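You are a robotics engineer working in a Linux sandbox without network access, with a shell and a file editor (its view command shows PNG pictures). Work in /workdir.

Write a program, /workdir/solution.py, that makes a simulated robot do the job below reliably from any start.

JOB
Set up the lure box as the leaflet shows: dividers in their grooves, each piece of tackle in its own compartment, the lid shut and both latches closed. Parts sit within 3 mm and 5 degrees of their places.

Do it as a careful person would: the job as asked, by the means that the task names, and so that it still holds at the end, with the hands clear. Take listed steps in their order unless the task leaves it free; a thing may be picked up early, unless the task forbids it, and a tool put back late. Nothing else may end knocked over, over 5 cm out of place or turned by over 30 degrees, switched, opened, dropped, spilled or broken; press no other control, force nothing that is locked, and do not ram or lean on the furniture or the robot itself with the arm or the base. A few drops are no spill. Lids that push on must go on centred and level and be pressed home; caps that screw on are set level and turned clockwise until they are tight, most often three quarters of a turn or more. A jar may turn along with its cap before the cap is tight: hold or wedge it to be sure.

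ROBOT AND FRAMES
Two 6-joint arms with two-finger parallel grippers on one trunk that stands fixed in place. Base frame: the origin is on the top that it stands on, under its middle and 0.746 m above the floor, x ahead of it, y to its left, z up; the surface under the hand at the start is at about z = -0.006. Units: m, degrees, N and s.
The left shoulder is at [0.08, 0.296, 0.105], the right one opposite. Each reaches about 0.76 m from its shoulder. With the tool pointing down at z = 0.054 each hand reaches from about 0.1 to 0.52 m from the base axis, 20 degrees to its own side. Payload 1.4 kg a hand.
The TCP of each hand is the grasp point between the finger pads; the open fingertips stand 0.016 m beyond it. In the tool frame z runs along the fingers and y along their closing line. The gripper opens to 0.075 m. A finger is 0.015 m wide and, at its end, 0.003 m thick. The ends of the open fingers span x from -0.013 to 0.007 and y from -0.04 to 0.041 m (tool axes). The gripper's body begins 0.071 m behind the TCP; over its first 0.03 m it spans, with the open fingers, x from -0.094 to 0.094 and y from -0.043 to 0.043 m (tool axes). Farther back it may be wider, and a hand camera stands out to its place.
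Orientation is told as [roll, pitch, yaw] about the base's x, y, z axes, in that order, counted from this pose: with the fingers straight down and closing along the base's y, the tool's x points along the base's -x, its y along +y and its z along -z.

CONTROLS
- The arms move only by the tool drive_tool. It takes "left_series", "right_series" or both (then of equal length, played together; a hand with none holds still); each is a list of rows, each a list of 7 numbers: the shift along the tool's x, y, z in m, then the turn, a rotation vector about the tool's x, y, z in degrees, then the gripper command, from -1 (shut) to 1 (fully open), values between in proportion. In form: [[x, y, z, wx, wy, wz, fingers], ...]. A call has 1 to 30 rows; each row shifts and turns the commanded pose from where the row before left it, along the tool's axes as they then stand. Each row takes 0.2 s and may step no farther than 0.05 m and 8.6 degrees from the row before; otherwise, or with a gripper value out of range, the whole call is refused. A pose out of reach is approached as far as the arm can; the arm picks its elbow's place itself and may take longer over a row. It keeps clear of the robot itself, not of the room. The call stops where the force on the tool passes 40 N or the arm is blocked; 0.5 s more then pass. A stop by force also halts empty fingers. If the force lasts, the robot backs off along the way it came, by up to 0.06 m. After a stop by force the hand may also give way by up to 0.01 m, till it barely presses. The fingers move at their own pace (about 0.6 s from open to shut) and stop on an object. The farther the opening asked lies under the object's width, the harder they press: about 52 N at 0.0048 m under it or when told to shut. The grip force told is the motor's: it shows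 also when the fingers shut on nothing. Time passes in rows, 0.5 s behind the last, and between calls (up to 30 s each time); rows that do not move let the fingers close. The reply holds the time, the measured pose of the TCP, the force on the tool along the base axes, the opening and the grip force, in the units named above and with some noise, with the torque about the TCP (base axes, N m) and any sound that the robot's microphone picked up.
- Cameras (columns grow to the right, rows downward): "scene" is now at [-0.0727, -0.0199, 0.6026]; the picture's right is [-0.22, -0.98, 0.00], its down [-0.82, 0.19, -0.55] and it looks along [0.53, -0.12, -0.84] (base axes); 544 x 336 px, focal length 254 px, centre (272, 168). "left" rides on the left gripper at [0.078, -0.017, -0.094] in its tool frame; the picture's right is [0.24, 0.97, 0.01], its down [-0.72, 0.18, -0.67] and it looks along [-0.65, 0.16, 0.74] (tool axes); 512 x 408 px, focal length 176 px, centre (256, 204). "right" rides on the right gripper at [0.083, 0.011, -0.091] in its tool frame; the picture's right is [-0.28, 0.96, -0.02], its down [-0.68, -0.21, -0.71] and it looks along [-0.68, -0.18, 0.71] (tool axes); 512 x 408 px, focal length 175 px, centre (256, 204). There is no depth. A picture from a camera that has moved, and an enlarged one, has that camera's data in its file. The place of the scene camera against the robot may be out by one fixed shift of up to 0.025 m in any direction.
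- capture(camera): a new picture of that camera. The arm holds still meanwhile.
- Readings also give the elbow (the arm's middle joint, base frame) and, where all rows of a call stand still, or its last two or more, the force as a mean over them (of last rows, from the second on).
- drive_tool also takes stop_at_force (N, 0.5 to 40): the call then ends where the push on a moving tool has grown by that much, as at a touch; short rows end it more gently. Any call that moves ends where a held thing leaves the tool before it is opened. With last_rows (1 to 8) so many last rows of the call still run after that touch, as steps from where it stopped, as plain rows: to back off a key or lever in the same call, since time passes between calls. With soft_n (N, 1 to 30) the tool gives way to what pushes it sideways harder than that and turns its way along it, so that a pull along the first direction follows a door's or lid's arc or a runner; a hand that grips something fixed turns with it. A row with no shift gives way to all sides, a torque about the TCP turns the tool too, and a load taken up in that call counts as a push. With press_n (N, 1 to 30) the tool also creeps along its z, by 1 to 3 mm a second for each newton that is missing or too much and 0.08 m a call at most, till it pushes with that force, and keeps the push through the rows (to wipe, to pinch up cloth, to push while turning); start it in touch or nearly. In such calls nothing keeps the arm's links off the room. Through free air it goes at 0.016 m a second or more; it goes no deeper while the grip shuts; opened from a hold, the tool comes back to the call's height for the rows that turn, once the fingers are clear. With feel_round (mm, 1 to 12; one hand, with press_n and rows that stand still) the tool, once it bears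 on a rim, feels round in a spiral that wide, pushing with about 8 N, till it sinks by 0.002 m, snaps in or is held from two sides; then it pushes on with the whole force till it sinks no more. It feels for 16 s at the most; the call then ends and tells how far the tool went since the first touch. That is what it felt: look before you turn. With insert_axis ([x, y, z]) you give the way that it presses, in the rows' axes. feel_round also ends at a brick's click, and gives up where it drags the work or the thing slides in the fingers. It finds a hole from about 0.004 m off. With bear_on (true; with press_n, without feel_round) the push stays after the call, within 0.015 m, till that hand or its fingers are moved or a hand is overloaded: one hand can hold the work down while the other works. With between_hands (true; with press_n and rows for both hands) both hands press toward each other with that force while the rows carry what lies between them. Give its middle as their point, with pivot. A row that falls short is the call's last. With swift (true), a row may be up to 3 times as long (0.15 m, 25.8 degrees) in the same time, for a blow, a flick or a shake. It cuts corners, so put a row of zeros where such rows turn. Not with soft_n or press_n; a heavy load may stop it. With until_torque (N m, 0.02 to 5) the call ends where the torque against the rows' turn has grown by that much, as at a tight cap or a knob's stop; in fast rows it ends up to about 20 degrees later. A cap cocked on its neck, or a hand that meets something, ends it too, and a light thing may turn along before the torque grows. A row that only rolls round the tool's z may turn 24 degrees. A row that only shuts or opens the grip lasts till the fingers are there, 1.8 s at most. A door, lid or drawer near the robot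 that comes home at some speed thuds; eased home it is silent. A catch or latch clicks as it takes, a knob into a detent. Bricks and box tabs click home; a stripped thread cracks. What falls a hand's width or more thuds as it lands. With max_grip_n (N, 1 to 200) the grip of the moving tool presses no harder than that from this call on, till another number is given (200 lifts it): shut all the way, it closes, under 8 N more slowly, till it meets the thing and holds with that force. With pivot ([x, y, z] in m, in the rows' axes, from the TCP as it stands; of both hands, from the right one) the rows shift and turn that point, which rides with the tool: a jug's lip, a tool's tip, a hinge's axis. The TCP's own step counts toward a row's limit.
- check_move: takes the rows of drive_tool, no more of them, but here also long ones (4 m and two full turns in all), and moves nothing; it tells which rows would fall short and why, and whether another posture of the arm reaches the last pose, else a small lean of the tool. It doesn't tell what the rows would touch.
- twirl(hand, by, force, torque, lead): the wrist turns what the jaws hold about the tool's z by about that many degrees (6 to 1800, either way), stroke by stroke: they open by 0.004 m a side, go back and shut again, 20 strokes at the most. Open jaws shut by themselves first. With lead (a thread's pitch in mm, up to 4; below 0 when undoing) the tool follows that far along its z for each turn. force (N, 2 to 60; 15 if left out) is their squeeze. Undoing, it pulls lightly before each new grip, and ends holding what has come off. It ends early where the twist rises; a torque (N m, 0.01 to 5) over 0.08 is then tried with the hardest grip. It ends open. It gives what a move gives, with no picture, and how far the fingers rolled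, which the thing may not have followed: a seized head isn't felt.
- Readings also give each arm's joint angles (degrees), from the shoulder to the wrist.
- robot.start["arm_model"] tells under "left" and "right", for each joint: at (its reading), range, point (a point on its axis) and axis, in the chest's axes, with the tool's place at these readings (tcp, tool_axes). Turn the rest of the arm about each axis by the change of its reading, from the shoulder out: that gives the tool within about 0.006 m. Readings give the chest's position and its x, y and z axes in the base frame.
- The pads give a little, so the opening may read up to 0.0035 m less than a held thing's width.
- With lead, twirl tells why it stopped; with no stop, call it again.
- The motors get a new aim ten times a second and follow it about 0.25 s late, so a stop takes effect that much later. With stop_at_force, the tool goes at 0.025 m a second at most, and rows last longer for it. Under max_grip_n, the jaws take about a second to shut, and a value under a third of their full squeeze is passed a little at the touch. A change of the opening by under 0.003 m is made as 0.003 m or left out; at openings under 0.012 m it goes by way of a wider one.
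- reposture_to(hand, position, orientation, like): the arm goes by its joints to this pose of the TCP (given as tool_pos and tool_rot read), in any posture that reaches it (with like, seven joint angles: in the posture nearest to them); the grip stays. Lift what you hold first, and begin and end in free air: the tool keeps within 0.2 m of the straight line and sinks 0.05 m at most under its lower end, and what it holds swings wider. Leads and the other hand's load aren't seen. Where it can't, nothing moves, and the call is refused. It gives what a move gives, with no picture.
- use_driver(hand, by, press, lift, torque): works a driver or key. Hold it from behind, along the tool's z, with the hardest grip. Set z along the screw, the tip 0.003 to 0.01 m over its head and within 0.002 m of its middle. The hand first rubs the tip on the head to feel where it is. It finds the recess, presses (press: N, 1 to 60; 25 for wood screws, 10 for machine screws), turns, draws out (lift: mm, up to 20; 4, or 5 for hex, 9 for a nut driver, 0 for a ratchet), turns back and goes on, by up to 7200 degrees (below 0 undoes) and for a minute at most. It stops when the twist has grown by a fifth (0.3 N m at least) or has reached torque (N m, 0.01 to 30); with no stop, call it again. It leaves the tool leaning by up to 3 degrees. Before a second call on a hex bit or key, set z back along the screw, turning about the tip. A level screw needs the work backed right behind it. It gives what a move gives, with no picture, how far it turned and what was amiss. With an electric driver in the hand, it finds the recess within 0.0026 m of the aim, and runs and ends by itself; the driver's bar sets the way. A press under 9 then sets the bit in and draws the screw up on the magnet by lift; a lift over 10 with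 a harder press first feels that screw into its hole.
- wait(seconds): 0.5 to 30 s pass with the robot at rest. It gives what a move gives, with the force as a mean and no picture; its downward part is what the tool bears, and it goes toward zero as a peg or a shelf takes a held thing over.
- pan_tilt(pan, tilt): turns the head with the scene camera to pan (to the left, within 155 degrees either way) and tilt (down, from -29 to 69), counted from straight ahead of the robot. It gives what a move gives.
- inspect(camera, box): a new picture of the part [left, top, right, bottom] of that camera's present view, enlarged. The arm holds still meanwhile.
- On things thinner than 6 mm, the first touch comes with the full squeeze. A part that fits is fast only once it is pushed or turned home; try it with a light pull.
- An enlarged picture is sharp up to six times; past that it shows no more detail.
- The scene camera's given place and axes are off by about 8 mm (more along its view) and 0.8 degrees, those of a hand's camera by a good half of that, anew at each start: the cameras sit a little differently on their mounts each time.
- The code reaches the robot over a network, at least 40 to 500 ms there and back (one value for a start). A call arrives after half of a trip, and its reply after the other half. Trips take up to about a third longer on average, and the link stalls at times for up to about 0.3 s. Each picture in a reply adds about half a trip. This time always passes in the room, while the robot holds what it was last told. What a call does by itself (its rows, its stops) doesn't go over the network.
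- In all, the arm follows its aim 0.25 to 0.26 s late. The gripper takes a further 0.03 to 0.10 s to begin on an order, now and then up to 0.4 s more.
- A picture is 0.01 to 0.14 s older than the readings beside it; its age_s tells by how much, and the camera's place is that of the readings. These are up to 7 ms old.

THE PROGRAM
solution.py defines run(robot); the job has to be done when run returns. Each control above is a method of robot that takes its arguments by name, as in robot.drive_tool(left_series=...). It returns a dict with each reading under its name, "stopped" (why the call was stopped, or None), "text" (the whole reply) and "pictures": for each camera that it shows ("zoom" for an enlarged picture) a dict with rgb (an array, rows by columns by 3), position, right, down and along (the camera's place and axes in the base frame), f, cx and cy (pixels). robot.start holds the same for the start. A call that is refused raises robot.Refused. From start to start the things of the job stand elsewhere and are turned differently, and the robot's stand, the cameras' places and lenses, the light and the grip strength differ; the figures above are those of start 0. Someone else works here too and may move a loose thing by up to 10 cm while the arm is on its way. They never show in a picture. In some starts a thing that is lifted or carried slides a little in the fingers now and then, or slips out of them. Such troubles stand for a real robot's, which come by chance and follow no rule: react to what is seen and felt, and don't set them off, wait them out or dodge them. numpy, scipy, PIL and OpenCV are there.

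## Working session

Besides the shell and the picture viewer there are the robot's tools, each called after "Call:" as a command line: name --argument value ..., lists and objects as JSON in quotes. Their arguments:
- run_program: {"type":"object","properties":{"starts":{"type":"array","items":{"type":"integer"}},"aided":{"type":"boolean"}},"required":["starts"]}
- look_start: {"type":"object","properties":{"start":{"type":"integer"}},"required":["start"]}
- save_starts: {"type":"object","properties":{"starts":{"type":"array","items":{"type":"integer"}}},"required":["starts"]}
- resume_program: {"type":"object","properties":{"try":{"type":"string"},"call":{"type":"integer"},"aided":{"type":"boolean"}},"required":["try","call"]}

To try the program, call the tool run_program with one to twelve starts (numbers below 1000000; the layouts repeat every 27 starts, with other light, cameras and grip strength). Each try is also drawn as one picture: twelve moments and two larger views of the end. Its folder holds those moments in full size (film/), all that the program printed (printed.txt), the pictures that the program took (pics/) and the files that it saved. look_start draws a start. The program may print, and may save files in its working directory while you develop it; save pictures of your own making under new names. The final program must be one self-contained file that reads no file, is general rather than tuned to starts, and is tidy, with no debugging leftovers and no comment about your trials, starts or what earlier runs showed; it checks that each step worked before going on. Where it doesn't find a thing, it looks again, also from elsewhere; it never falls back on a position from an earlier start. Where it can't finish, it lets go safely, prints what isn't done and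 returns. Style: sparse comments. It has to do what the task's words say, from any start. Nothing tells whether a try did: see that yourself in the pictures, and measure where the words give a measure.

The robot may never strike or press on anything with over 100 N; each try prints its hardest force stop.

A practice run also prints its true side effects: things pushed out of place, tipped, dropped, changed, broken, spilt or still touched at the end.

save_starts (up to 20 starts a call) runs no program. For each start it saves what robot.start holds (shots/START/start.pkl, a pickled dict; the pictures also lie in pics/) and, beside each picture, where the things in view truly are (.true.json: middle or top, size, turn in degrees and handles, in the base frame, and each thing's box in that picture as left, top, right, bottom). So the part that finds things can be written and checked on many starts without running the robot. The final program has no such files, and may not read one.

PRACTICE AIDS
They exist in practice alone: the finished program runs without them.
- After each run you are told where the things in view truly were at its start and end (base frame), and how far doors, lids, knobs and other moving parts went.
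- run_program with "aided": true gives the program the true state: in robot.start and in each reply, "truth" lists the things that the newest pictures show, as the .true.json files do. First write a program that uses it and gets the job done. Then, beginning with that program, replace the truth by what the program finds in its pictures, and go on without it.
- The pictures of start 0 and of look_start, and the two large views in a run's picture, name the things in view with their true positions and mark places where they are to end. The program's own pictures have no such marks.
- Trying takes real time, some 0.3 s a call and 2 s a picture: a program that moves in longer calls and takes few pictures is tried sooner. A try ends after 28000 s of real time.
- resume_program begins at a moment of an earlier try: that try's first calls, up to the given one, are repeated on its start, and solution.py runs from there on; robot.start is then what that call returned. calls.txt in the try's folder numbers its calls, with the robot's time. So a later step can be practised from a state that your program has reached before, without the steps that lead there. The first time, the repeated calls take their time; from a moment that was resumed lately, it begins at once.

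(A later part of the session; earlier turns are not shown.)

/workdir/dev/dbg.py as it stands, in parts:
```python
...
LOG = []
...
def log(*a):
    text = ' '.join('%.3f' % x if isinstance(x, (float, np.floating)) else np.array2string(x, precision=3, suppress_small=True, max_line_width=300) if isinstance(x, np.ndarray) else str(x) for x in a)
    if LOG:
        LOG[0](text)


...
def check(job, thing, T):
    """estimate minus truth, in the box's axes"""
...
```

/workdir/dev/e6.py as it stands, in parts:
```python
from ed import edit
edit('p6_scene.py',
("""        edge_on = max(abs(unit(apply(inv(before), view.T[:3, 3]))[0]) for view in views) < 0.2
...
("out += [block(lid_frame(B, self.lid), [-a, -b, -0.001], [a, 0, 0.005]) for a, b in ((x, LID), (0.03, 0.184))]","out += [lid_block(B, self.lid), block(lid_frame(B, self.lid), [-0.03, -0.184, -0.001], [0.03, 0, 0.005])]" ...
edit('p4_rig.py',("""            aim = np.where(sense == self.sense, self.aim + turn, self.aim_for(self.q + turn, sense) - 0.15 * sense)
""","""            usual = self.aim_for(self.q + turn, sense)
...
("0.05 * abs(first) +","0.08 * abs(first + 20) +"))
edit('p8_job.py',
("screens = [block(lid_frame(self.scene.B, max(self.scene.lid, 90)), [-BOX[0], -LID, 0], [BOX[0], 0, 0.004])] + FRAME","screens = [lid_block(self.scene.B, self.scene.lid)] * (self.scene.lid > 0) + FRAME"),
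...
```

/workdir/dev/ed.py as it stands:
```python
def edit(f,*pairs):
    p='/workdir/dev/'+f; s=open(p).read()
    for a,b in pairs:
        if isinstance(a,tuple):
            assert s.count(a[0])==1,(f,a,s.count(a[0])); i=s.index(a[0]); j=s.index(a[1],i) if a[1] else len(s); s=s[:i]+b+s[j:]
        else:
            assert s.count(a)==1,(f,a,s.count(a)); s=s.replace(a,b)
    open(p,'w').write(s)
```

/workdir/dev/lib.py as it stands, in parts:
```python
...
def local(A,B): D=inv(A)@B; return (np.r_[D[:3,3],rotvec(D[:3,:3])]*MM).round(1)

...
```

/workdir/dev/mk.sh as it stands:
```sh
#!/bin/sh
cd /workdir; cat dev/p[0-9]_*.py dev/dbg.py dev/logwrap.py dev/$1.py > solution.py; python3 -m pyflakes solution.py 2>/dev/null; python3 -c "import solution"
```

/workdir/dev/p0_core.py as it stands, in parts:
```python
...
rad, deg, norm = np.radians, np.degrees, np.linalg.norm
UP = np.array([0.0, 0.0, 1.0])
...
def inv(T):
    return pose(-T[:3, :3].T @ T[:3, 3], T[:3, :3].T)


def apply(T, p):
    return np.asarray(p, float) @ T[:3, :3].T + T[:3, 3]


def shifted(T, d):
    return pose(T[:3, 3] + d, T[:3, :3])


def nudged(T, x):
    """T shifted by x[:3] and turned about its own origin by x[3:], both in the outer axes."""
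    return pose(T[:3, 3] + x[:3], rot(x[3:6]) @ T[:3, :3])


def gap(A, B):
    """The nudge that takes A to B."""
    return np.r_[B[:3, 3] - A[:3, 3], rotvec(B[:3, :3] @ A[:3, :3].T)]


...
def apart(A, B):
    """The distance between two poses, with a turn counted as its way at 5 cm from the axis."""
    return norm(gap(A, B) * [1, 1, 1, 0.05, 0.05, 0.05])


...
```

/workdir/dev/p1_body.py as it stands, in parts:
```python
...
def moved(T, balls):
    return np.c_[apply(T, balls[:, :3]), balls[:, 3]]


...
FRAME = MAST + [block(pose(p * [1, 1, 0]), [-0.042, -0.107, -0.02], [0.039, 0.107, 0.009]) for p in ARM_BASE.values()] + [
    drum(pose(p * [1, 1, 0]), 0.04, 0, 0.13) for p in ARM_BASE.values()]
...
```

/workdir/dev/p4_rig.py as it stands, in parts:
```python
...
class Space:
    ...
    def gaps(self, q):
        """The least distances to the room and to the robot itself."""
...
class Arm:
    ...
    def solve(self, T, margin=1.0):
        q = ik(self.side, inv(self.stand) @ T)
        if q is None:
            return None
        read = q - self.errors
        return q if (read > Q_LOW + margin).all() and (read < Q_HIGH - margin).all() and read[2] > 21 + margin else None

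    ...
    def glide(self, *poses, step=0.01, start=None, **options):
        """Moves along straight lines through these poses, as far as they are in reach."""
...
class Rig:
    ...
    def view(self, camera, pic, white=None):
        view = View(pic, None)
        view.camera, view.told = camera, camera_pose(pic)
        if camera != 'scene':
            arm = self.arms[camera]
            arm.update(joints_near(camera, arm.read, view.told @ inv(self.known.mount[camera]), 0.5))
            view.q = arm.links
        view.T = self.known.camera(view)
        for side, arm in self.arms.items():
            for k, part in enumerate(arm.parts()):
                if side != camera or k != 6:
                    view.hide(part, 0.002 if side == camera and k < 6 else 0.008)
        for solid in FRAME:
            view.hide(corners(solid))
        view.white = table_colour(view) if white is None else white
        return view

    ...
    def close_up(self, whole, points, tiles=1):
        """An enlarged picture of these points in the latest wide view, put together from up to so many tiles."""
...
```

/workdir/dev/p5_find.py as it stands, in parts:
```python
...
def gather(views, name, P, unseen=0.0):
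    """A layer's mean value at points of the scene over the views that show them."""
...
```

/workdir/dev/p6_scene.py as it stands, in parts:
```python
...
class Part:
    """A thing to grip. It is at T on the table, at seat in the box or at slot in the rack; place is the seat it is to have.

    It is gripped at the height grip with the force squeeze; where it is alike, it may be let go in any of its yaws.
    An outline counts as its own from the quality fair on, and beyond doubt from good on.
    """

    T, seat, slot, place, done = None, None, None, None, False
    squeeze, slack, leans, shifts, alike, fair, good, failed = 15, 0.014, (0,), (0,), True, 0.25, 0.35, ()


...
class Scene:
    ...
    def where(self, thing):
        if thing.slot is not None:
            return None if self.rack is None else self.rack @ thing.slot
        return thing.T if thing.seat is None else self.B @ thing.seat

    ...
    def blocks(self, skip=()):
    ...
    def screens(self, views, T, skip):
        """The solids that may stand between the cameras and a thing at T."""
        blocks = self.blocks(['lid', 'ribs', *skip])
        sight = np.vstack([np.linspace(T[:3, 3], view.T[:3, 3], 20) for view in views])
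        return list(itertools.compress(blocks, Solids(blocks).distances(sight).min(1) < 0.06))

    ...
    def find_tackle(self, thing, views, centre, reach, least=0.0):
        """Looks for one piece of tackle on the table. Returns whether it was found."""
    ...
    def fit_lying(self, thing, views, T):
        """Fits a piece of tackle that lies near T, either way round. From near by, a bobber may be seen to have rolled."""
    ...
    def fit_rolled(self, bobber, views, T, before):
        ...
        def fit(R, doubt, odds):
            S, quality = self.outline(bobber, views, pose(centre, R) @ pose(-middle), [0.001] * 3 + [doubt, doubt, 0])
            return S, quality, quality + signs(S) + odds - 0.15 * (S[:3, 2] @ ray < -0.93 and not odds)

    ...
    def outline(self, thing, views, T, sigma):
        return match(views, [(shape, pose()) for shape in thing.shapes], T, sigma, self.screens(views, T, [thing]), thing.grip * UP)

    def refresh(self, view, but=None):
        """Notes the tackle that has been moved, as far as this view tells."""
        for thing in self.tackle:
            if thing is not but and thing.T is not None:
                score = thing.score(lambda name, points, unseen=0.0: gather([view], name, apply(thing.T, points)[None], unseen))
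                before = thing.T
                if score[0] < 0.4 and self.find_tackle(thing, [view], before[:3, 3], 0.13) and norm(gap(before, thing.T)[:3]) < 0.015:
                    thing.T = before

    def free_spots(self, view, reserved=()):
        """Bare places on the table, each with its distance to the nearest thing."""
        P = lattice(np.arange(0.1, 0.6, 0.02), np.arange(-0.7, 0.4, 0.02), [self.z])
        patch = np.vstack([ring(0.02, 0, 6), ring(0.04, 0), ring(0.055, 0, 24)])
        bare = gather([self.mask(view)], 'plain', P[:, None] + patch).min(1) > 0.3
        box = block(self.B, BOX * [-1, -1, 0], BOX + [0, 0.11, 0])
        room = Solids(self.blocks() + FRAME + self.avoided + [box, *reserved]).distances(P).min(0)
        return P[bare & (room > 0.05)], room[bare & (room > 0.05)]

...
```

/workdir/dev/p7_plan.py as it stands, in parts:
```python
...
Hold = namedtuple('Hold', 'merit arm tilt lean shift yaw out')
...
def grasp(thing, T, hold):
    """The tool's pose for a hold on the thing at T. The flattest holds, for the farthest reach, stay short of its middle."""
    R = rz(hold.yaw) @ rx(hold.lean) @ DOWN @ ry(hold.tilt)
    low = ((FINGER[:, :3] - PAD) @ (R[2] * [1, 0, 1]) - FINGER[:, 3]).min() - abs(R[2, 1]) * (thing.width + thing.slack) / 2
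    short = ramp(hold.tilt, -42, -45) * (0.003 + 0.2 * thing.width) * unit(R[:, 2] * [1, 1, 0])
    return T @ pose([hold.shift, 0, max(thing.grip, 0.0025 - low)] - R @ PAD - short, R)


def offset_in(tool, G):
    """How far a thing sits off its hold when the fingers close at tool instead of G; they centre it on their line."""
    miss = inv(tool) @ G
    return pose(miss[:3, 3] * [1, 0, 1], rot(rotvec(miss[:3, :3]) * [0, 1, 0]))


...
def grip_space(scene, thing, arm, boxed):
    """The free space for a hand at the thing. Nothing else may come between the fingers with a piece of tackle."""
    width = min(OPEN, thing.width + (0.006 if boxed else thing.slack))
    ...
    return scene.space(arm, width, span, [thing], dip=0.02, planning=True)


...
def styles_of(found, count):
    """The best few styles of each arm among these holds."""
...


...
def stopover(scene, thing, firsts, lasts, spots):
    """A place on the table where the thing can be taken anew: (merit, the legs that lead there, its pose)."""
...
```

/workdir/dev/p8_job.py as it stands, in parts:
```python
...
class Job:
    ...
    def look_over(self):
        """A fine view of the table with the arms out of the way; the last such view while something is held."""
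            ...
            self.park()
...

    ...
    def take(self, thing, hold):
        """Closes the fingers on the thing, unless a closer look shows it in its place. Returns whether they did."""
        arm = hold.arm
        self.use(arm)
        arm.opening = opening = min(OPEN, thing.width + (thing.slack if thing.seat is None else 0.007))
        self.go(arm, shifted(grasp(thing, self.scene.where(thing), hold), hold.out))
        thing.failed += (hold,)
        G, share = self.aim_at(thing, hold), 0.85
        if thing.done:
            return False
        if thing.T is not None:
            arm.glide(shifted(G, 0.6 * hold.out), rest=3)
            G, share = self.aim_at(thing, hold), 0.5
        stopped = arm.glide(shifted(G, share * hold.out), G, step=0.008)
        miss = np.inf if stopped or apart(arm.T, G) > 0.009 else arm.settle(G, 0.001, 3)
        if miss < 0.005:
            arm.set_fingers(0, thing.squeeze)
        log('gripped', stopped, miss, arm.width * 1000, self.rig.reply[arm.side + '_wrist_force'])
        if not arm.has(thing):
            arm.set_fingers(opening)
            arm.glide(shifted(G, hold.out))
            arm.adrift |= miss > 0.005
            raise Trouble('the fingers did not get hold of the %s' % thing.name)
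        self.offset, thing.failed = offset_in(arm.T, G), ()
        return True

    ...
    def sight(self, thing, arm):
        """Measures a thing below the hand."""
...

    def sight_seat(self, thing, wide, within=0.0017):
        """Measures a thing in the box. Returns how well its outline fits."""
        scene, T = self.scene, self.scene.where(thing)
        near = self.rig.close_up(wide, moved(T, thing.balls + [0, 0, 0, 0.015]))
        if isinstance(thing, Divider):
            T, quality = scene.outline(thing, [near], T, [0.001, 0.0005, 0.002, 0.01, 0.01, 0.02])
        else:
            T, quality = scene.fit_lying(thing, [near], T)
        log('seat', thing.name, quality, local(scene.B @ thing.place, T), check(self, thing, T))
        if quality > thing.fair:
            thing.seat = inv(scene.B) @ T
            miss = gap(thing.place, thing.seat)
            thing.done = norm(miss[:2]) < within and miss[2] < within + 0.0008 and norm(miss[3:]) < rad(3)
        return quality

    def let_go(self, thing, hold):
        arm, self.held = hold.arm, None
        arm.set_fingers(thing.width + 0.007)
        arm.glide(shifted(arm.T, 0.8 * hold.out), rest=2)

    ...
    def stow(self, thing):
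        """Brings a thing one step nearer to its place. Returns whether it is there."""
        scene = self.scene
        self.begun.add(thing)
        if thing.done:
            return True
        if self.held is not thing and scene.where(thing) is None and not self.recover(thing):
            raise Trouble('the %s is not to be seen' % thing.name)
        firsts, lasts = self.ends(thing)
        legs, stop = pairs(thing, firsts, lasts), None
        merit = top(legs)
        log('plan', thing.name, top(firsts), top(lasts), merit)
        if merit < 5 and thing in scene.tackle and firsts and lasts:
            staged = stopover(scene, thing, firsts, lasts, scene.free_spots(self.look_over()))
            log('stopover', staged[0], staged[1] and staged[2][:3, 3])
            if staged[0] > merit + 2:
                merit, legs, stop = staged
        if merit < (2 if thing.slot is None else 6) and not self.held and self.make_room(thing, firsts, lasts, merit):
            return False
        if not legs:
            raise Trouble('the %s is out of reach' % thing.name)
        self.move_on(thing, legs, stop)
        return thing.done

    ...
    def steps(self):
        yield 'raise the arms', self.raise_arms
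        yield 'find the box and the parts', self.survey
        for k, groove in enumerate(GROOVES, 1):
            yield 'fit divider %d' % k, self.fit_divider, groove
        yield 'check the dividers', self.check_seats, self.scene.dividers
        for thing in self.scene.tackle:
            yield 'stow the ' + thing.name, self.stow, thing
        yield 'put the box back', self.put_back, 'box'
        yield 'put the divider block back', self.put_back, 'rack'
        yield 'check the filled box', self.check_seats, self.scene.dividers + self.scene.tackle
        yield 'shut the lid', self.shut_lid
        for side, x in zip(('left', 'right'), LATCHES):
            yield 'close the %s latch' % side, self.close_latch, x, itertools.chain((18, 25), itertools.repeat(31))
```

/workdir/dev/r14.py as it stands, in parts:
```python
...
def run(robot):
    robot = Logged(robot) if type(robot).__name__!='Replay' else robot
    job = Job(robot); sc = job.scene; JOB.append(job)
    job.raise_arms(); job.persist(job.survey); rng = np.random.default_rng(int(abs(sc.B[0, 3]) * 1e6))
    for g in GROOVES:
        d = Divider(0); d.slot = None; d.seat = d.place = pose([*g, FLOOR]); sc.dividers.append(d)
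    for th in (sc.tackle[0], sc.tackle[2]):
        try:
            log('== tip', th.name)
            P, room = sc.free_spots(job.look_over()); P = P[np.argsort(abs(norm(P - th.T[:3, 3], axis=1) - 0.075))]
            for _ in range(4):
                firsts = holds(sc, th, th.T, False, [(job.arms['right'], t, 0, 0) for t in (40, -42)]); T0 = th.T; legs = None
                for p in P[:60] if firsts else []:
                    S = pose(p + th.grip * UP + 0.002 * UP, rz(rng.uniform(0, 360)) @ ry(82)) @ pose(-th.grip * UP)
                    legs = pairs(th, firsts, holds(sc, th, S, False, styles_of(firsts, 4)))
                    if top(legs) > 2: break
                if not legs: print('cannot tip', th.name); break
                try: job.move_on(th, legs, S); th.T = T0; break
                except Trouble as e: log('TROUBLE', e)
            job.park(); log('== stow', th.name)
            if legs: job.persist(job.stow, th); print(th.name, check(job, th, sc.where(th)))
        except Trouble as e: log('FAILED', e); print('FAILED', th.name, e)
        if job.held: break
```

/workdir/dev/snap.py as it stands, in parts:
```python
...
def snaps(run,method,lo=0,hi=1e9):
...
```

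```bash
cd /workdir/dev; python3 - <<'E'
from ed import edit
edit('p4_rig.py',("        for solid in FRAME:\n            view.hide","        for solid in FRAME * (camera == 'scene'):\n            view.hide"))
edit('p6_scene.py',("blocks = self.blocks(['lid', 'ribs', *skip])","blocks = self.blocks(['lid', 'ribs', *skip]) + FRAME"),
("    T, seat, slot, place, done = None, None, None, None, False","    T, seat, slot, place, done, looks = None, None, None, None, False, 0"))
edit('p8_job.py',
(("    def sight_seat(","    def let_go("),'''    def sight_seat(self, thing, wide, within=0.0017):
        """Measures a thing in the box; looks at it that agree are averaged. Returns how well its outline fits."""
        scene, before = self.scene, self.scene.where(thing)
        near = self.rig.close_up(wide, moved(before, thing.balls + [0, 0, 0, 0.015]))
        if isinstance(thing, Divider):
            T, quality = scene.outline(thing, [near], before, [0.001, 0.0005, 0.002, 0.01, 0.01, 0.02])
        else:
            T, quality = scene.fit_lying(thing, [near], before)
        log('seat', thing.name, quality, local(scene.B @ thing.place, T), check(self, thing, T))
        if quality > thing.fair:
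            thing.looks = min(thing.looks, 2) * (apart(before, T) < 0.0045) + 1
            thing.seat = inv(scene.B) @ nudged(before, gap(before, T) / thing.looks)
            miss = gap(thing.place, thing.seat)
            thing.done = norm(miss[:2]) < within and miss[2] < 0.0025 and norm(miss[3:]) < rad(3)
        return quality

'''),
("        self.offset, thing.failed = offset_in(arm.T, G), ()\n","        self.offset, thing.failed = offset_in(arm.T, G), ()\n"),
("        stopped = arm.glide(shifted(G, share * hold.out), G, step=0.008)\n","        stopped, thing.looks = arm.glide(shifted(G, share * hold.out), G, step=0.008), 0\n"),
("""        yield 'put the box back', self.put_back, 'box'
        yield 'put the divider block back', self.put_back, 'rack'
        yield 'check the filled box', self.check_seats, self.scene.dividers + self.scene.tackle
""","""        tidying = [('put the box back', self.put_back, 'box'), ('put the divider block back', self.put_back, 'rack')]
        yield from tidying
        yield 'check the filled box', self.check_seats, self.scene.dividers + self.scene.tackle
        yield from tidying
"""))
E
grep -n "def apart" -A4 p0_core.py; grep -n "def nudged" -A5 p0_core.py; grep -n "def gap" -A4 p0_core.py
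```

```text
83:def apart(A, B):
84-    """The distance between two poses, with a turn counted as its way at 5 cm from the axis."""
85-    return norm(gap(A, B) * [1, 1, 1, 0.05, 0.05, 0.05])
86-
87-
69:def nudged(T, x):
70-    """T shifted by x[:3] and turned about its own origin by x[3:], both in the outer axes."""
71-    return pose(T[:3, 3] + x[:3], rot(x[3:6]) @ T[:3, :3])
72-
73-
74-def gap(A, B):
74:def gap(A, B):
75-    """The nudge that takes A to B."""
76-    return np.r_[B[:3, 3] - A[:3, 3], rotvec(B[:3, :3] @ A[:3, :3].T)]
77-
78-
```

```bash
cd /workdir/dev; sed -i "s/0.002 \* UP, rz(rng.uniform(0, 360)) @ ry(82))/(0.002 if th.mark == 'red' else 0.03) * UP, rz(rng.uniform(0, 360)) @ ry(82 if th.mark == 'red' else 102))/; s/legs = pairs(th, firsts, holds(sc, th, S, False, styles_of(firsts, 4)))/legs = pairs(th, firsts, holds(sc, th, S, False, styles_of(firsts, 4)) if th.mark == 'red' else high(job, th, S, firsts))/" r14.py; cat >> r14.py <<'E'


def high(job, th, S, firsts):
    arm = job.arms['right']; sp = grip_space(job.scene, th, arm, False); out = []
    for st in styles_of(firsts, 4):
        for yaw in (0, 180):
            h = Hold(10, *st, yaw, 0.04 * UP); qs = [arm.solve(shifted(grasp(th, S, h), z * UP), 8) for z in (0, 0.04)]
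            if all(q is not None and min(sp.gaps(q)) > 0.004 for q in qs): out.append(h)
    return out
E
./mk.sh r14
```

```text
(no output)
```

Call:
run_program --starts '[423,424,426,420]' --aided true

```text
start 423: the program ran to its end; ended at 391 s after 199 calls; force stops 0; side effects: none; picture: runs/044_start423/film.png
truly, at the start (base frame, m): lure box middle [0.322, -0.122, 0.019], turned -31.0 degrees; divider middle [0.44, -0.276, 0.022], turned -32.0 degrees; divider middle [0.469, -0.294, 0.022], turned -32.0 degrees; divider middle [0.498, -0.312, 0.022], turned -32.0 degrees; divider middle [0.527, -0.33, 0.022], turned -32.0 degrees; divider middle [0.556, -0.348, 0.022], turned -32.0 degrees; divider middle [0.588, -0.357, 0.022], turned -32.0 degrees; round bobber middle [0.577, -0.271, 0.014], turned -55.0 degrees; split shot tub middle [0.153, -0.18, 0.011], turned -27.0 degrees; round bobber middle [0.507, -0.202, 0.014], turned -48.0 degrees; swivel tub middle [0.561, -0.191, 0.011], turned 6.0 degrees; leader spool middle [0.461, -0.468, 0.006], turned -102.0 degrees; small crankbait middle [0.158, 0.064, 0.006], turned 6.0 degrees; small crankbait middle [0.06, -0.109, 0.006], turned -95.0 degrees; small crankbait middle [0.198, 0.121, 0.006], turned -41.0 degrees; right lure box latch middle [0.334, -0.249, 0.025], turned to 70.0 degrees (shut 0.0, open 70.0)
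truly, at the end (base frame, m): lure box middle [0.322, -0.122, 0.019], turned -31.0 degrees; divider middle [0.44, -0.276, 0.022], turned -32.0 degrees; divider middle [0.469, -0.294, 0.022], turned -32.0 degrees; divider middle [0.498, -0.312, 0.022], turned -32.0 degrees; divider middle [0.527, -0.33, 0.022], turned -32.0 degrees; divider middle [0.556, -0.348, 0.022], turned -32.0 degrees; divider middle [0.588, -0.357, 0.022], turned -32.0 degrees; round bobber middle [0.577, -0.517, 0.012], turned -105.0 degrees; split shot tub middle [0.153, -0.18, 0.011], turned -27.0 degrees; round bobber middle [0.507, -0.202, 0.014], turned -48.0 degrees; swivel tub middle [0.561, -0.191, 0.011], turned 6.0 degrees; leader spool middle [0.461, -0.468, 0.006], turned -102.0 degrees; small crankbait middle [0.158, 0.064, 0.006], turned 6.0 degrees; small crankbait middle [0.06, -0.109, 0.006], turned -95.0 degrees; small crankbait middle [0.198, 0.121, 0.006], turned -41.0 degrees; lure box lid middle [0.397, 0.004, 0.108], turned to 130.0 degrees (shut 0.0, open 130.0)
truly, parts that move: right lure box latch turns from 0 (shut) to 70 (open) degrees: 70 at the start, 70 to 70 on the way, 70 at the end; lure box lid turns from 0 (shut) to 130 (open) degrees: 130 at the start, 130 to 130 on the way, 130 at the end; left lure box latch turns from 0 (shut) to 70 (open) degrees: 70 at the start, 70 to 70 on the way, 70 at the end
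FAILED red bobber the red bobber is not where it was
cannot tip yellow bobber

start 424: the program ran to its end; ended at 346 s after 200 calls; force stops 0; side effects: none; picture: runs/044_start424/film.png
truly, at the start (base frame, m): lure box middle [0.402, -0.096, 0.016], turned -41.0 degrees; divider middle [0.352, -0.399, 0.019], turned -14.0 degrees; divider middle [0.385, -0.407, 0.019], turned -14.0 degrees; divider middle [0.418, -0.416, 0.019], turned -14.0 degrees; divider middle [0.451, -0.425, 0.019], turned -14.0 degrees; divider middle [0.484, -0.433, 0.019], turned -14.0 degrees; divider middle [0.517, -0.441, 0.019], turned -14.0 degrees; round bobber middle [0.241, -0.28, 0.01], turned 146.0 degrees; split shot tub middle [0.583, -0.297, 0.007], turned 122.0 degrees; round bobber middle [0.246, -0.217, 0.01], turned 85.0 degrees; swivel tub middle [0.106, -0.151, 0.007], turned 3.0 degrees; leader spool middle [0.575, -0.367, 0.002], turned 2.0 degrees; small crankbait middle [0.129, 0.009, 0.002], turned -36.0 degrees; small crankbait middle [0.23, -0.156, 0.002], turned 16.0 degrees; small crankbait middle [0.221, 0.0, 0.002], turned -74.0 degrees; right lure box latch middle [0.392, -0.223, 0.022], turned to 70.0 degrees (shut 0.0, open 70.0)
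truly, at the end (base frame, m): lure box middle [0.402, -0.096, 0.016], turned -41.0 degrees; divider middle [0.352, -0.399, 0.019], turned -14.0 degrees; divider middle [0.385, -0.407, 0.019], turned -14.0 degrees; divider middle [0.418, -0.416, 0.019], turned -14.0 degrees; divider middle [0.451, -0.425, 0.019], turned -14.0 degrees; divider middle [0.484, -0.433, 0.019], turned -14.0 degrees; divider middle [0.517, -0.441, 0.019], turned -14.0 degrees; round bobber middle [0.292, -0.054, 0.014], turned 99.0 degrees; split shot tub middle [0.583, -0.297, 0.007], turned 122.0 degrees; round bobber middle [0.246, -0.217, 0.01], turned 85.0 degrees; swivel tub middle [0.106, -0.151, 0.007], turned 3.0 degrees; leader spool middle [0.575, -0.367, 0.002], turned 2.0 degrees; small crankbait middle [0.129, 0.009, 0.002], turned -36.0 degrees; small crankbait middle [0.23, -0.156, 0.002], turned 16.0 degrees; small crankbait middle [0.221, 0.0, 0.002], turned -74.0 degrees; lure box lid middle [0.497, 0.015, 0.105], turned to 130.0 degrees (shut 0.0, open 130.0)
truly, parts that move: right lure box latch turns from 0 (shut) to 70 (open) degrees: 70 at the start, 70 to 70 on the way, 70 at the end; lure box lid turns from 0 (shut) to 130 (open) degrees: 130 at the start, 130 to 130 on the way, 130 at the end; left lure box latch turns from 0 (shut) to 70 (open) degrees: 70 at the start, 70 to 70 on the way, 70 at the end
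red bobber est-truth [-0.8  0.9  0.1] yaw 0.0 tilt 0
cannot tip yellow bobber

start 426: the program ran to its end; ended at 292 s after 164 calls; force stops 0; side effects: none; picture: runs/044_start426/film.png
truly, at the start (base frame, m): lure box middle [0.294, -0.147, 0.014], turned -54.0 degrees; divider middle [0.252, -0.384, 0.017], turned -54.0 degrees; divider middle [0.272, -0.411, 0.017], turned -54.0 degrees; divider middle [0.292, -0.439, 0.017], turned -54.0 degrees; divider middle [0.312, -0.467, 0.017], turned -54.0 degrees; divider middle [0.331, -0.494, 0.017], turned -54.0 degrees; divider middle [0.351, -0.522, 0.017], turned -54.0 degrees; round bobber middle [0.441, -0.255, 0.009], turned 104.0 degrees; split shot tub middle [0.478, -0.527, 0.006], turned -98.0 degrees; round bobber middle [0.202, -0.338, 0.009], turned -139.0 degrees; swivel tub middle [0.468, -0.41, 0.006], turned 105.0 degrees; leader spool middle [0.146, -0.208, 0.001], turned 175.0 degrees; small crankbait middle [0.336, 0.04, 0.001], turned -35.0 degrees; small crankbait middle [0.146, 0.035, 0.001], turned -51.0 degrees; small crankbait middle [0.064, 0.126, 0.001], turned -43.0 degrees; divider block middle [0.301, -0.452, 0.001], turned -54.0 degrees
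truly, at the end (base frame, m): lure box middle [0.294, -0.147, 0.014], turned -54.0 degrees; divider middle [0.252, -0.384, 0.017], turned -54.0 degrees; divider middle [0.272, -0.411, 0.017], turned -54.0 degrees; divider middle [0.292, -0.439, 0.017], turned -54.0 degrees; divider middle [0.312, -0.467, 0.017], turned -54.0 degrees; divider middle [0.331, -0.494, 0.017], turned -54.0 degrees; divider middle [0.351, -0.522, 0.017], turned -54.0 degrees; round bobber middle [0.539, -0.326, 0.008], turned -49.0 degrees; split shot tub middle [0.478, -0.527, 0.006], turned -98.0 degrees; round bobber middle [0.202, -0.338, 0.009], turned -139.0 degrees; swivel tub middle [0.468, -0.41, 0.006], turned 105.0 degrees; leader spool middle [0.146, -0.208, 0.001], turned 175.0 degrees; small crankbait middle [0.336, 0.04, 0.001], turned -35.0 degrees; small crankbait middle [0.146, 0.035, 0.001], turned -51.0 degrees; small crankbait middle [0.064, 0.126, 0.001], turned -43.0 degrees
truly, parts that move: right lure box latch turns from 0 (shut) to 70 (open) degrees: 70 at the start, 70 to 70 on the way, 70 at the end; lure box lid turns from 0 (shut) to 130 (open) degrees: 130 at the start, 130 to 130 on the way, 130 at the end; left lure box latch turns from 0 (shut) to 70 (open) degrees: 70 at the start, 70 to 70 on the way, 70 at the end
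FAILED red bobber the red bobber is not where it was
cannot tip yellow bobber

start 420: the program ran to its end; ended at 248 s after 156 calls; force stops 0; side effects: none; picture: runs/044_start420/film.png
truly, at the start (base frame, m): lure box middle [0.332, -0.118, 0.022], turned -38.0 degrees; divider middle [0.422, -0.283, 0.025], turned -31.0 degrees; divider middle [0.451, -0.3, 0.025], turned -31.0 degrees; divider middle [0.48, -0.318, 0.025], turned -31.0 degrees; divider middle [0.509, -0.336, 0.025], turned -31.0 degrees; divider middle [0.538, -0.353, 0.025], turned -31.0 degrees; divider middle [0.567, -0.371, 0.025], turned -31.0 degrees; round bobber middle [0.223, -0.231, 0.016], turned -156.0 degrees; split shot tub middle [0.127, 0.075, 0.013], turned -57.0 degrees; round bobber middle [0.147, -0.239, 0.016], turned -139.0 degrees; swivel tub middle [0.537, -0.235, 0.013], turned -10.0 degrees; leader spool middle [0.427, -0.527, 0.008], turned 37.0 degrees; small crankbait middle [0.361, 0.073, 0.008], turned 115.0 degrees; small crankbait middle [0.175, 0.166, 0.008], turned -122.0 degrees; small crankbait middle [0.091, -0.15, 0.008], turned -87.0 degrees; right lure box latch middle [0.329, -0.245, 0.028], turned to 70.0 degrees (shut 0.0, open 70.0)
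truly, at the end (base frame, m): lure box middle [0.332, -0.118, 0.022], turned -38.0 degrees; divider middle [0.422, -0.283, 0.025], turned -31.0 degrees; divider middle [0.451, -0.3, 0.025], turned -31.0 degrees; divider middle [0.48, -0.318, 0.025], turned -31.0 degrees; divider middle [0.509, -0.336, 0.025], turned -31.0 degrees; divider middle [0.538, -0.353, 0.025], turned -31.0 degrees; divider middle [0.567, -0.371, 0.025], turned -31.0 degrees; round bobber middle [0.22, -0.082, 0.02], turned -90.0 degrees; split shot tub middle [0.127, 0.075, 0.013], turned -57.0 degrees; round bobber middle [0.147, -0.239, 0.016], turned -139.0 degrees; swivel tub middle [0.537, -0.235, 0.013], turned -10.0 degrees; leader spool middle [0.427, -0.527, 0.008], turned 37.0 degrees; small crankbait middle [0.361, 0.073, 0.008], turned 115.0 degrees; small crankbait middle [0.175, 0.166, 0.008], turned -122.0 degrees; small crankbait middle [0.091, -0.15, 0.008], turned -87.0 degrees; lure box lid middle [0.422, -0.002, 0.111], turned to 130.0 degrees (shut 0.0, open 130.0)
truly, parts that move: right lure box latch turns from 0 (shut) to 70 (open) degrees: 70 at the start, 70 to 70 on the way, 70 at the end; lure box lid turns from 0 (shut) to 130 (open) degrees: 130 at the start, 130 to 130 on the way, 130 at the end; left lure box latch turns from 0 (shut) to 70 (open) degrees: 70 at the start, 70 to 70 on the way, 70 at the end
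red bobber est-truth [-0.8  1.4  0.1] yaw 0.0 tilt 0
cannot tip yellow bobber
```

```bash
cd /workdir; for s in 423 424 426 420; do echo "## $s"; sed -n '/== stow/,/== tip/p' runs/044_start$s/out.txt | grep "== stow\|take\|TROUB\|held\|seat\|FAIL" | awk '/==/{printf "\n%s: ",$5;next} /TROUBLE.*not where/{printf "T ";next} /TROUB|FAIL/{printf "[%s] ",$0;next} {printf "%s%s:%s ",substr($3,1,1),$1,$NF}'; echo; done
```

```text
## 423

red: T t101:74 T [109 216 TROUBLE there is no free way for the right arm] t119:74 T [127 251 TROUBLE there is no free way for the right arm] t137:74 T [145 286 TROUBLE there is no free way for the right arm] t155:74 T [163 321 TROUBLE there is no free way for the right arm] t173:74 T [181 356 TROUBLE there is no free way for the right arm] t191:74 T [191 374 FAILED the red bobber is not where it was] 
yellow: 
## 424

red: t93:74 T t103:74 t107:74 h118:40 t124:41 t127:41 T t138:41 t141:41 h151:3 t157:0 t160:0 h172:1 s192:0 
yellow: 
## 426

red: T t96:74 T [104 169 TROUBLE there is no free way for the right arm] t108:74 T [116 194 TROUBLE there is no free way for the right arm] t120:74 T [128 219 TROUBLE there is no free way for the right arm] t132:74 T [140 244 TROUBLE there is no free way for the right arm] t144:74 T [152 268 TROUBLE there is no free way for the right arm] t156:74 T [156 280 FAILED the red bobber is not where it was] 
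yellow: 
## 420

red: T t93:74 T t104:74 t107:74 h115:2 t121:0 t124:0 h137:1 s148:0 
yellow: 
```

```bash
cd /workdir; for s in 423 426 424; do echo "## $s"; sed -n '/== stow/,/== tip/p' runs/044_start$s/out.txt | grep -v "found\|sight\| box \| down " | sed 's/ bobber//; s/ yaw 0.0//; s/TROUBLE.*not where.*/T/' | cut -d' ' -f1,3- | cut -c1-150 | awk '$1>92 && $1<121'; done
```

```text
## 423
97 stopover 13.596 [ 0.36  -0.54  -0.002]
99 go right [-24.  55.  39.  58. -11. -21.] 2 None
101 rolled 0.709 0.379 0.228 74.396
101 take red 13.100 right (-30, 0, 0, 0) None moved [ 12.5   4.8   9.9  36.6 -64.9   9.2] est-truth [ 1.9 -1.  -0.6] tilt 74
101 T
101 plan red 10.650 10.914 -inf
103 go right [-125.    0.   65.   75.    0.    0.] 2 None
109 stopover 5.304 [ 0.36  -0.54  -0.002]
109 TROUBLE there is no free way for the right arm
109 plan red 13.100 10.914 -inf
115 stopover 13.596 [ 0.36  -0.54  -0.002]
117 go right [-24.  56.  38.  59. -11. -21.] 2 None
119 rolled 0.711 0.396 0.227 74.349
119 take red 13.100 right (-30, 0, 0, 0) None moved [ 10.9   5.4   9.9  36.4 -64.9   9. ] est-truth [ 2.  -2.  -0.5] tilt 74
119 T
119 plan red 10.650 10.914 -inf
## 426
94 go right [-3. 42. 60. 64. -1. -2.] 2 None
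96 rolled 0.604 0.417 0.172 74.316
96 take red 13.550 right (-15, 0, 0, 0) None moved [  1.   13.4  11.   68.9 -27.9   7.7] est-truth [ 1.8  1.3 -0.4] tilt 74
96 T
96 plan red 11.384 10.914 -inf
98 go right [-125.    0.   65.   75.    0.    0.] 2 None
104 stopover 10.684 [ 0.16   0.14  -0.004]
104 TROUBLE there is no free way for the right arm
104 plan red 13.760 10.914 13.361
106 go right [-2. 41. 62. 63. -1. -2.] 2 None
108 rolled 0.595 0.427 0.177 74.361
108 take red 13.550 right (-15, 0, 0, 0) None moved [  5.6  11.4  10.9  69.  -27.8   7.9] est-truth [ 1.7  1.4 -0.5] tilt 74
108 T
108 plan red 11.321 10.914 -inf
110 go right [-125.    0.   65.   75.    0.    0.] 2 None
116 stopover 10.678 [ 0.16   0.14  -0.004]
116 TROUBLE there is no free way for the right arm
116 plan red 13.760 10.914 13.361
118 go right [-2. 41. 62. 63. -1. -2.] 2 None
120 rolled 0.611 0.428 0.166 74.310
120 take red 13.550 right (-15, 0, 0, 0) None moved [  5.4  11.7  10.8  69.  -27.7   7.9] est-truth [ 1.4  1.5 -0.7] tilt 74
120 T
120 plan red 11.282 10.914 -inf
## 424
93 rolled -0.004 1.104 -0.680 105.386
93 rolled 0.585 0.175 0.077 39.009
93 take red 13.700 right (10, 0, 0, 315) 7.830 moved [  86.2 -154.6   -2.2  -22.1  -32.1   -3.8] est-truth [ 6.1 -3.5 -5.1] tilt 74
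93 T
93 plan red 13.700 10.914 -inf
94 go right [-125.    0.   65.   75.    0.    0.] 2 None
100 stopover 13.668 [ 0.34  -0.28  -0.003]
101 go right [-36. -23. 140.  35.   1.  -2.] 2 None
103 rolled 0.769 0.571 0.202 39.848
103 take red 13.700 right (10, 0, 0, 330) 13.700 moved [-0.7  3.7  9.2  0.3 -1.2  0. ] est-truth [-2.  -1.6  0.3] tilt 74
107 rolled 0.778 0.573 0.201 43.502
107 take red 13.700 right (10, 0, 0, 330) 12.343 moved [ 1.3 -0.6 -0.5 -1.8 -3.2  0. ] est-truth [-1.4 -1.4  0.1] tilt 74
113 gripped None 0.001 29.700 [-0.4, -1.5, 3.1]
116 go right [ 4. 25. 91. 75. -1.  3.] 2 None
118 held 0.513 [ 1.4  0.6 -2.   0.   0.  -0. ] est-truth [ 1.9 -0.7 -1.8] tilt 40
```

```bash
cd /workdir/dev; python3 - <<'E'
from ed import edit
edit('p6_scene.py',("(S[:3, 2] @ ray < -0.93 and not odds)","(S[:3, 2] @ ray < -0.93 and S[2, 2] < 0.92)"),
(("                score = thing.score(lambda name, points, unseen=0.0","    def free_spots"),'''                before, middle = thing.T, apply(thing.T, thing.grip * UP)
                score = thing.score(lambda name, points, unseen=0.0: gather([view], name, apply(before, points)[None], unseen))
                if score[0] < 0.4 and self.find_tackle(thing, [view], middle, 0.13) and norm(apply(thing.T, thing.grip * UP) - middle) < 0.015:
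                    thing.T = before

'''))
edit('p8_job.py',("""            staged = stopover(scene, thing, firsts, lasts, scene.free_spots(self.look_over()))
""","""            before, spots = thing.T, scene.free_spots(self.look_over())
            if thing.T is not before:
                return False
            staged = stopover(scene, thing, firsts, lasts, spots)
"""))
s=open('r14.py').read()
s=s.replace("else 0.03) * UP","else 0.035) * UP").replace("else 102)","else 97)").replace("for p in P[:60] if","for p in P[:200] if").replace("z * UP), 8)","z * UP), 4)").replace("> 0.004 for q","> 0.001 for q")
open('r14.py','w').write(s)
E
./mk.sh r14; cat > tip.sh <<'E'
for r in /workdir/runs/$1_*; do echo "## $r"; sed -n '/== stow/,/== tip/p' $r/out.txt | grep "== stow\|take\|TROUB\|held\|seat\|FAIL" | awk '/==/{printf "\n%s: ",$5;next} /TROUBLE.*not where/{printf "T ";next} /TROUB|FAIL/{printf "[%s] ",$0;next} {printf "%s%s:%s ",substr($3,1,1),$1,$NF}'; echo; done
E
```

```text
(no output)
```

Call:
run_program --starts '[423,426,425]' --aided true

```text
start 423: the program ran to its end; ended at 527 s after 253 calls; force stops 0; side effects: none; picture: runs/045_start423/film.png
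truly, at the start (base frame, m): lure box middle [0.322, -0.122, 0.019], turned -31.0 degrees; divider middle [0.44, -0.276, 0.022], turned -32.0 degrees; divider middle [0.469, -0.294, 0.022], turned -32.0 degrees; divider middle [0.498, -0.312, 0.022], turned -32.0 degrees; divider middle [0.527, -0.33, 0.022], turned -32.0 degrees; divider middle [0.556, -0.348, 0.022], turned -32.0 degrees; divider middle [0.588, -0.357, 0.022], turned -32.0 degrees; round bobber middle [0.577, -0.271, 0.014], turned -55.0 degrees; split shot tub middle [0.153, -0.18, 0.011], turned -27.0 degrees; round bobber middle [0.507, -0.202, 0.014], turned -48.0 degrees; swivel tub middle [0.561, -0.191, 0.011], turned 6.0 degrees; leader spool middle [0.461, -0.468, 0.006], turned -102.0 degrees; small crankbait middle [0.158, 0.064, 0.006], turned 6.0 degrees; small crankbait middle [0.06, -0.109, 0.006], turned -95.0 degrees; small crankbait middle [0.198, 0.121, 0.006], turned -41.0 degrees; right lure box latch middle [0.334, -0.249, 0.025], turned to 70.0 degrees (shut 0.0, open 70.0)
truly, at the end (base frame, m): lure box middle [0.322, -0.122, 0.019], turned -31.0 degrees; divider middle [0.44, -0.276, 0.022], turned -32.0 degrees; divider middle [0.469, -0.294, 0.022], turned -32.0 degrees; divider middle [0.498, -0.312, 0.022], turned -32.0 degrees; divider middle [0.527, -0.33, 0.022], turned -32.0 degrees; divider middle [0.556, -0.348, 0.022], turned -32.0 degrees; divider middle [0.588, -0.357, 0.022], turned -32.0 degrees; round bobber middle [0.207, -0.099, 0.018], turned 130.0 degrees; split shot tub middle [0.153, -0.18, 0.011], turned -27.0 degrees; round bobber middle [0.284, -0.144, 0.018], turned 46.0 degrees; leader spool middle [0.461, -0.468, 0.006], turned -102.0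 degrees; small crankbait middle [0.158, 0.064, 0.006], turned 6.0 degrees; small crankbait middle [0.06, -0.109, 0.006], turned -95.0 degrees; small crankbait middle [0.198, 0.121, 0.006], turned -41.0 degrees; left lure box latch middle [0.205, -0.172, 0.025], turned to 70.0 degrees (shut 0.0, open 70.0); right lure box latch middle [0.334, -0.249, 0.025], turned to 70.0 degrees (shut 0.0, open 70.0)
truly, parts that move: right lure box latch turns from 0 (shut) to 70 (open) degrees: 70 at the start, 70 to 70 on the way, 70 at the end; lure box lid turns from 0 (shut) to 130 (open) degrees: 130 at the start, 130 to 130 on the way, 130 at the end; left lure box latch turns from 0 (shut) to 70 (open) degrees: 70 at the start, 70 to 70 on the way, 70 at the end
red bobber est-truth [-0.9  0.2  0.1] yaw 0.0 tilt 0
yellow bobber est-truth [ 1.  -0.2  0. ] yaw 0.0 tilt 0

start 426: the program ran to its end; ended at 426 s after 248 calls; force stops 0; side effects: none; picture: runs/045_start426/film.png
truly, at the start (base frame, m): lure box middle [0.294, -0.147, 0.014], turned -54.0 degrees; divider middle [0.252, -0.384, 0.017], turned -54.0 degrees; divider middle [0.272, -0.411, 0.017], turned -54.0 degrees; divider middle [0.292, -0.439, 0.017], turned -54.0 degrees; divider middle [0.312, -0.467, 0.017], turned -54.0 degrees; divider middle [0.331, -0.494, 0.017], turned -54.0 degrees; divider middle [0.351, -0.522, 0.017], turned -54.0 degrees; round bobber middle [0.441, -0.255, 0.009], turned 104.0 degrees; split shot tub middle [0.478, -0.527, 0.006], turned -98.0 degrees; round bobber middle [0.202, -0.338, 0.009], turned -139.0 degrees; swivel tub middle [0.468, -0.41, 0.006], turned 105.0 degrees; leader spool middle [0.146, -0.208, 0.001], turned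 175.0 degrees; small crankbait middle [0.336, 0.04, 0.001], turned -35.0 degrees; small crankbait middle [0.146, 0.035, 0.001], turned -51.0 degrees; small crankbait middle [0.064, 0.126, 0.001], turned -43.0 degrees; divider block middle [0.301, -0.452, 0.001], turned -54.0 degrees
truly, at the end (base frame, m): lure box middle [0.293, -0.147, 0.014], turned -54.0 degrees; divider middle [0.252, -0.384, 0.017], turned -54.0 degrees; divider middle [0.272, -0.411, 0.017], turned -54.0 degrees; divider middle [0.292, -0.439, 0.017], turned -54.0 degrees; divider middle [0.312, -0.467, 0.017], turned -54.0 degrees; divider middle [0.331, -0.494, 0.017], turned -54.0 degrees; divider middle [0.351, -0.522, 0.017], turned -54.0 degrees; round bobber middle [0.196, -0.082, 0.013], turned 174.0 degrees; split shot tub middle [0.478, -0.527, 0.006], turned -98.0 degrees; round bobber middle [0.249, -0.152, 0.013], turned -66.0 degrees; swivel tub middle [0.468, -0.41, 0.006], turned 105.0 degrees; leader spool middle [0.146, -0.208, 0.001], turned 175.0 degrees; small crankbait middle [0.336, 0.04, 0.001], turned -35.0 degrees; small crankbait middle [0.146, 0.035, 0.001], turned -51.0 degrees; small crankbait middle [0.064, 0.126, 0.001], turned -43.0 degrees; left lure box latch middle [0.166, -0.147, 0.02], turned to 70.0 degrees (shut 0.0, open 70.0)
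truly, parts that move: right lure box latch turns from 0 (shut) to 70 (open) degrees: 70 at the start, 70 to 70 on the way, 70 at the end; lure box lid turns from 0 (shut) to 130 (open) degrees: 130 at the start, 130 to 130 on the way, 130 at the end; left lure box latch turns from 0 (shut) to 70 (open) degrees: 70 at the start, 70 to 70 on the way, 70 at the end
red bobber est-truth [-0.2 -0.   0.1] yaw 0.0 tilt 0
yellow bobber est-truth [ 0.7 -0.1  0. ] yaw 0.0 tilt 0

start 425: the program ran to its end; ended at 421 s after 222 calls; force stops 0; side effects: none; picture: runs/045_start425/film.png
truly, at the start (base frame, m): lure box middle [0.412, -0.153, 0.015], turned -32.0 degrees; divider middle [0.38, -0.331, 0.018], turned -40.0 degrees; divider middle [0.407, -0.353, 0.018], turned -40.0 degrees; divider middle [0.433, -0.375, 0.018], turned -40.0 degrees; divider middle [0.459, -0.397, 0.018], turned -40.0 degrees; divider middle [0.484, -0.418, 0.018], turned -40.0 degrees; divider middle [0.511, -0.441, 0.018], turned -40.0 degrees; round bobber middle [0.242, 0.104, 0.009], turned 142.0 degrees; split shot tub middle [0.51, -0.565, 0.006], turned 133.0 degrees; round bobber middle [0.263, -0.265, 0.009], turned -63.0 degrees; swivel tub middle [0.648, -0.281, 0.006], turned 120.0 degrees; leader spool middle [0.716, -0.367, 0.001], turned 110.0 degrees; small crankbait middle [0.33, 0.075, 0.001], turned -116.0 degrees; small crankbait middle [0.199, -0.124, 0.001], turned 6.0 degrees; small crankbait middle [0.218, -0.339, 0.001], turned -140.0 degrees; lure box lid middle [0.489, -0.028, 0.103], turned to 130.0 degrees (shut 0.0, open 130.0)
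truly, at the end (base frame, m): lure box middle [0.412, -0.153, 0.015], turned -32.0 degrees; divider middle [0.38, -0.331, 0.018], turned -40.0 degrees; divider middle [0.407, -0.353, 0.018], turned -40.0 degrees; divider middle [0.433, -0.375, 0.018], turned -40.0 degrees; divider middle [0.459, -0.397, 0.018], turned -40.0 degrees; divider middle [0.484, -0.418, 0.018], turned -40.0 degrees; divider middle [0.511, -0.441, 0.018], turned -40.0 degrees; round bobber middle [0.298, -0.128, 0.013], turned 105.0 degrees; split shot tub middle [0.51, -0.565, 0.006], turned 133.0 degrees; round bobber middle [0.373, -0.173, 0.013], turned -143.0 degrees; leader spool middle [0.716, -0.367, 0.001], turned 110.0 degrees; small crankbait middle [0.33, 0.075, 0.001], turned -116.0 degrees; small crankbait middle [0.199, -0.124, 0.001], turned 6.0 degrees; small crankbait middle [0.218, -0.339, 0.001], turned -140.0 degrees; left lure box latch middle [0.294, -0.201, 0.02], turned to 70.0 degrees (shut 0.0, open 70.0); right lure box latch middle [0.422, -0.279, 0.02], turned to 70.0 degrees (shut 0.0, open 70.0)
truly, parts that move: lure box lid turns from 0 (shut) to 130 (open) degrees: 130 at the start, 130 to 130 on the way, 130 at the end; left lure box latch turns from 0 (shut) to 70 (open) degrees: 70 at the start, 70 to 70 on the way, 70 at the end; right lure box latch turns from 0 (shut) to 70 (open) degrees: 70 at the start, 70 to 70 on the way, 70 at the end
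red bobber est-truth [ 1.  -0.7  0. ] yaw 0.0 tilt 0
yellow bobber est-truth [0.8 0.2 0. ] yaw 0.0 tilt 0
```

```bash
sh /workdir/dev/tip.sh 045
```

```text
## /workdir/runs/045_start423

red: T t97:74 T t108:74 t111:74 h119:1 t125:0 t128:0 h140:1 s158:0 
yellow: T t199:41 T t209:41 t212:41 h219:1 t225:0 t228:0 h238:0 s253:0 
## /workdir/runs/045_start425

red: t88:74 T t104:74 t107:74 h116:1 t122:0 t125:0 h135:0 s149:0 
yellow: t178:41 T t181:41 t184:41 h194:0 s207:0 s210:0 t210:0 s222:0 
## /workdir/runs/045_start426

red: t76:74 T t86:74 t89:74 h97:0 t103:0 t106:0 h118:0 s135:0 
yellow: T t196:41 T t206:41 t209:41 h218:2 t224:0 t227:0 h237:0 s248:0 
```

```bash
cd /workdir/dev; cat > k28.py <<'E'
from snap import *
lib.LOG[:]=[lambda t:print('  ',t[:130])]
for run,a,b in (('041_start302',325,420),('040_start304',355,480)):
  for i,job,(th,arm) in snaps(run,'sight',a,b):
    print(run,i,th.name)
    try: job.sight(th,arm); print(check(job,th,th.T),deg(np.arccos(th.T[2,2])))
    except Exception as e: print('EXC',type(e).__name__,e)
E
python3 k28.py 2>&1 | tail -40
```

```text
   go right [ 55.  37.  61.  63. -17. -63.] 2 None
   go right [ 24. -16. 118.  77. -33.  41.] 2 None
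   go right [-65.  44.  49.  76.  -8.  42.] 2 None
EXC End call 395: logged inspect, asked pan_tilt
041_start302 410 red bobber
   rolled 0.110 1.409 -0.070 106.566
   sight 0.069
   rolled 0.493 0.939 0.032 110.066
   found red bobber [ 0.655 -0.194  0.006] -35.237 0.511 0.493
est-truth [-5.5 -5.5  1.7] yaw 0.0 tilt 107 75.00000000003735
040_start304 358 yellow bobber
   rolled 0.213 1.495 -0.043 114.921
   sight 0.007
   go right [-125.    0.   65.   75.    0.    0.] 2 None
   go right [-38.   9.  93.  77.  -7. -97.] 2 None
   go right [-95. -22. 123.  81. -34.  80.] 2 None
   go right [ -20.   22.   99.   38.   39. -100.] 2 None
   go right [-108.   14.   98.   81.  -27.   33.] 17 None
   go right [-125.    0.   65.   75.    0.    0.] 2 None
   go left [-53.   2.  87.  83.  16. -16.] 2 None
   go left [ -64.    9.  108.   17.   -3. -101.] 2 None
   go left [-68.   6. 100.  58. -30. 112.] 2 None
   go left [-55.  33.  56.  69.  28. -61.] 2 None
   go left [-69.  22.  84.  50. -24. -95.] 2 None
   go left [-63.  14.  75.  82. -32.  15.] 2 None
   go left [-49.  -8. 110.  45.  13.   2.] 2 None
   go left [-90.  -9. 103.  78. -24.  36.] 2 None
   cal [0.529 0.509 0.53  0.514 0.514 0.497 0.537 0.563]
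   go left [-60. -34. 147.  45. -17.  81.] 2 None
   go left [ -1. -15.  70.  70.   0.   0.] 2 None
   go right [ 92. -24. 117.  86.  -5.  17.] 2 None
   go right [-125.    0.   65.   75.    0.    0.] 2 None
   go left [-49. -25. 154.  25. -42. 103.] 18 None
   go left [ -1. -15.  70.  70.   0.   0.] 23 None
   go right [ 42. -16. 115.  68. -31.  63.] 2 None
EXC Trouble the yellow bobber is not where it was
040_start304 470 yellow bobber
   rolled 0.533 1.560 0.001 108.809
   sight 0.533
est-truth [-0.3 -2.   3.3] yaw 0.0 tilt 107 75.00000000003571
```

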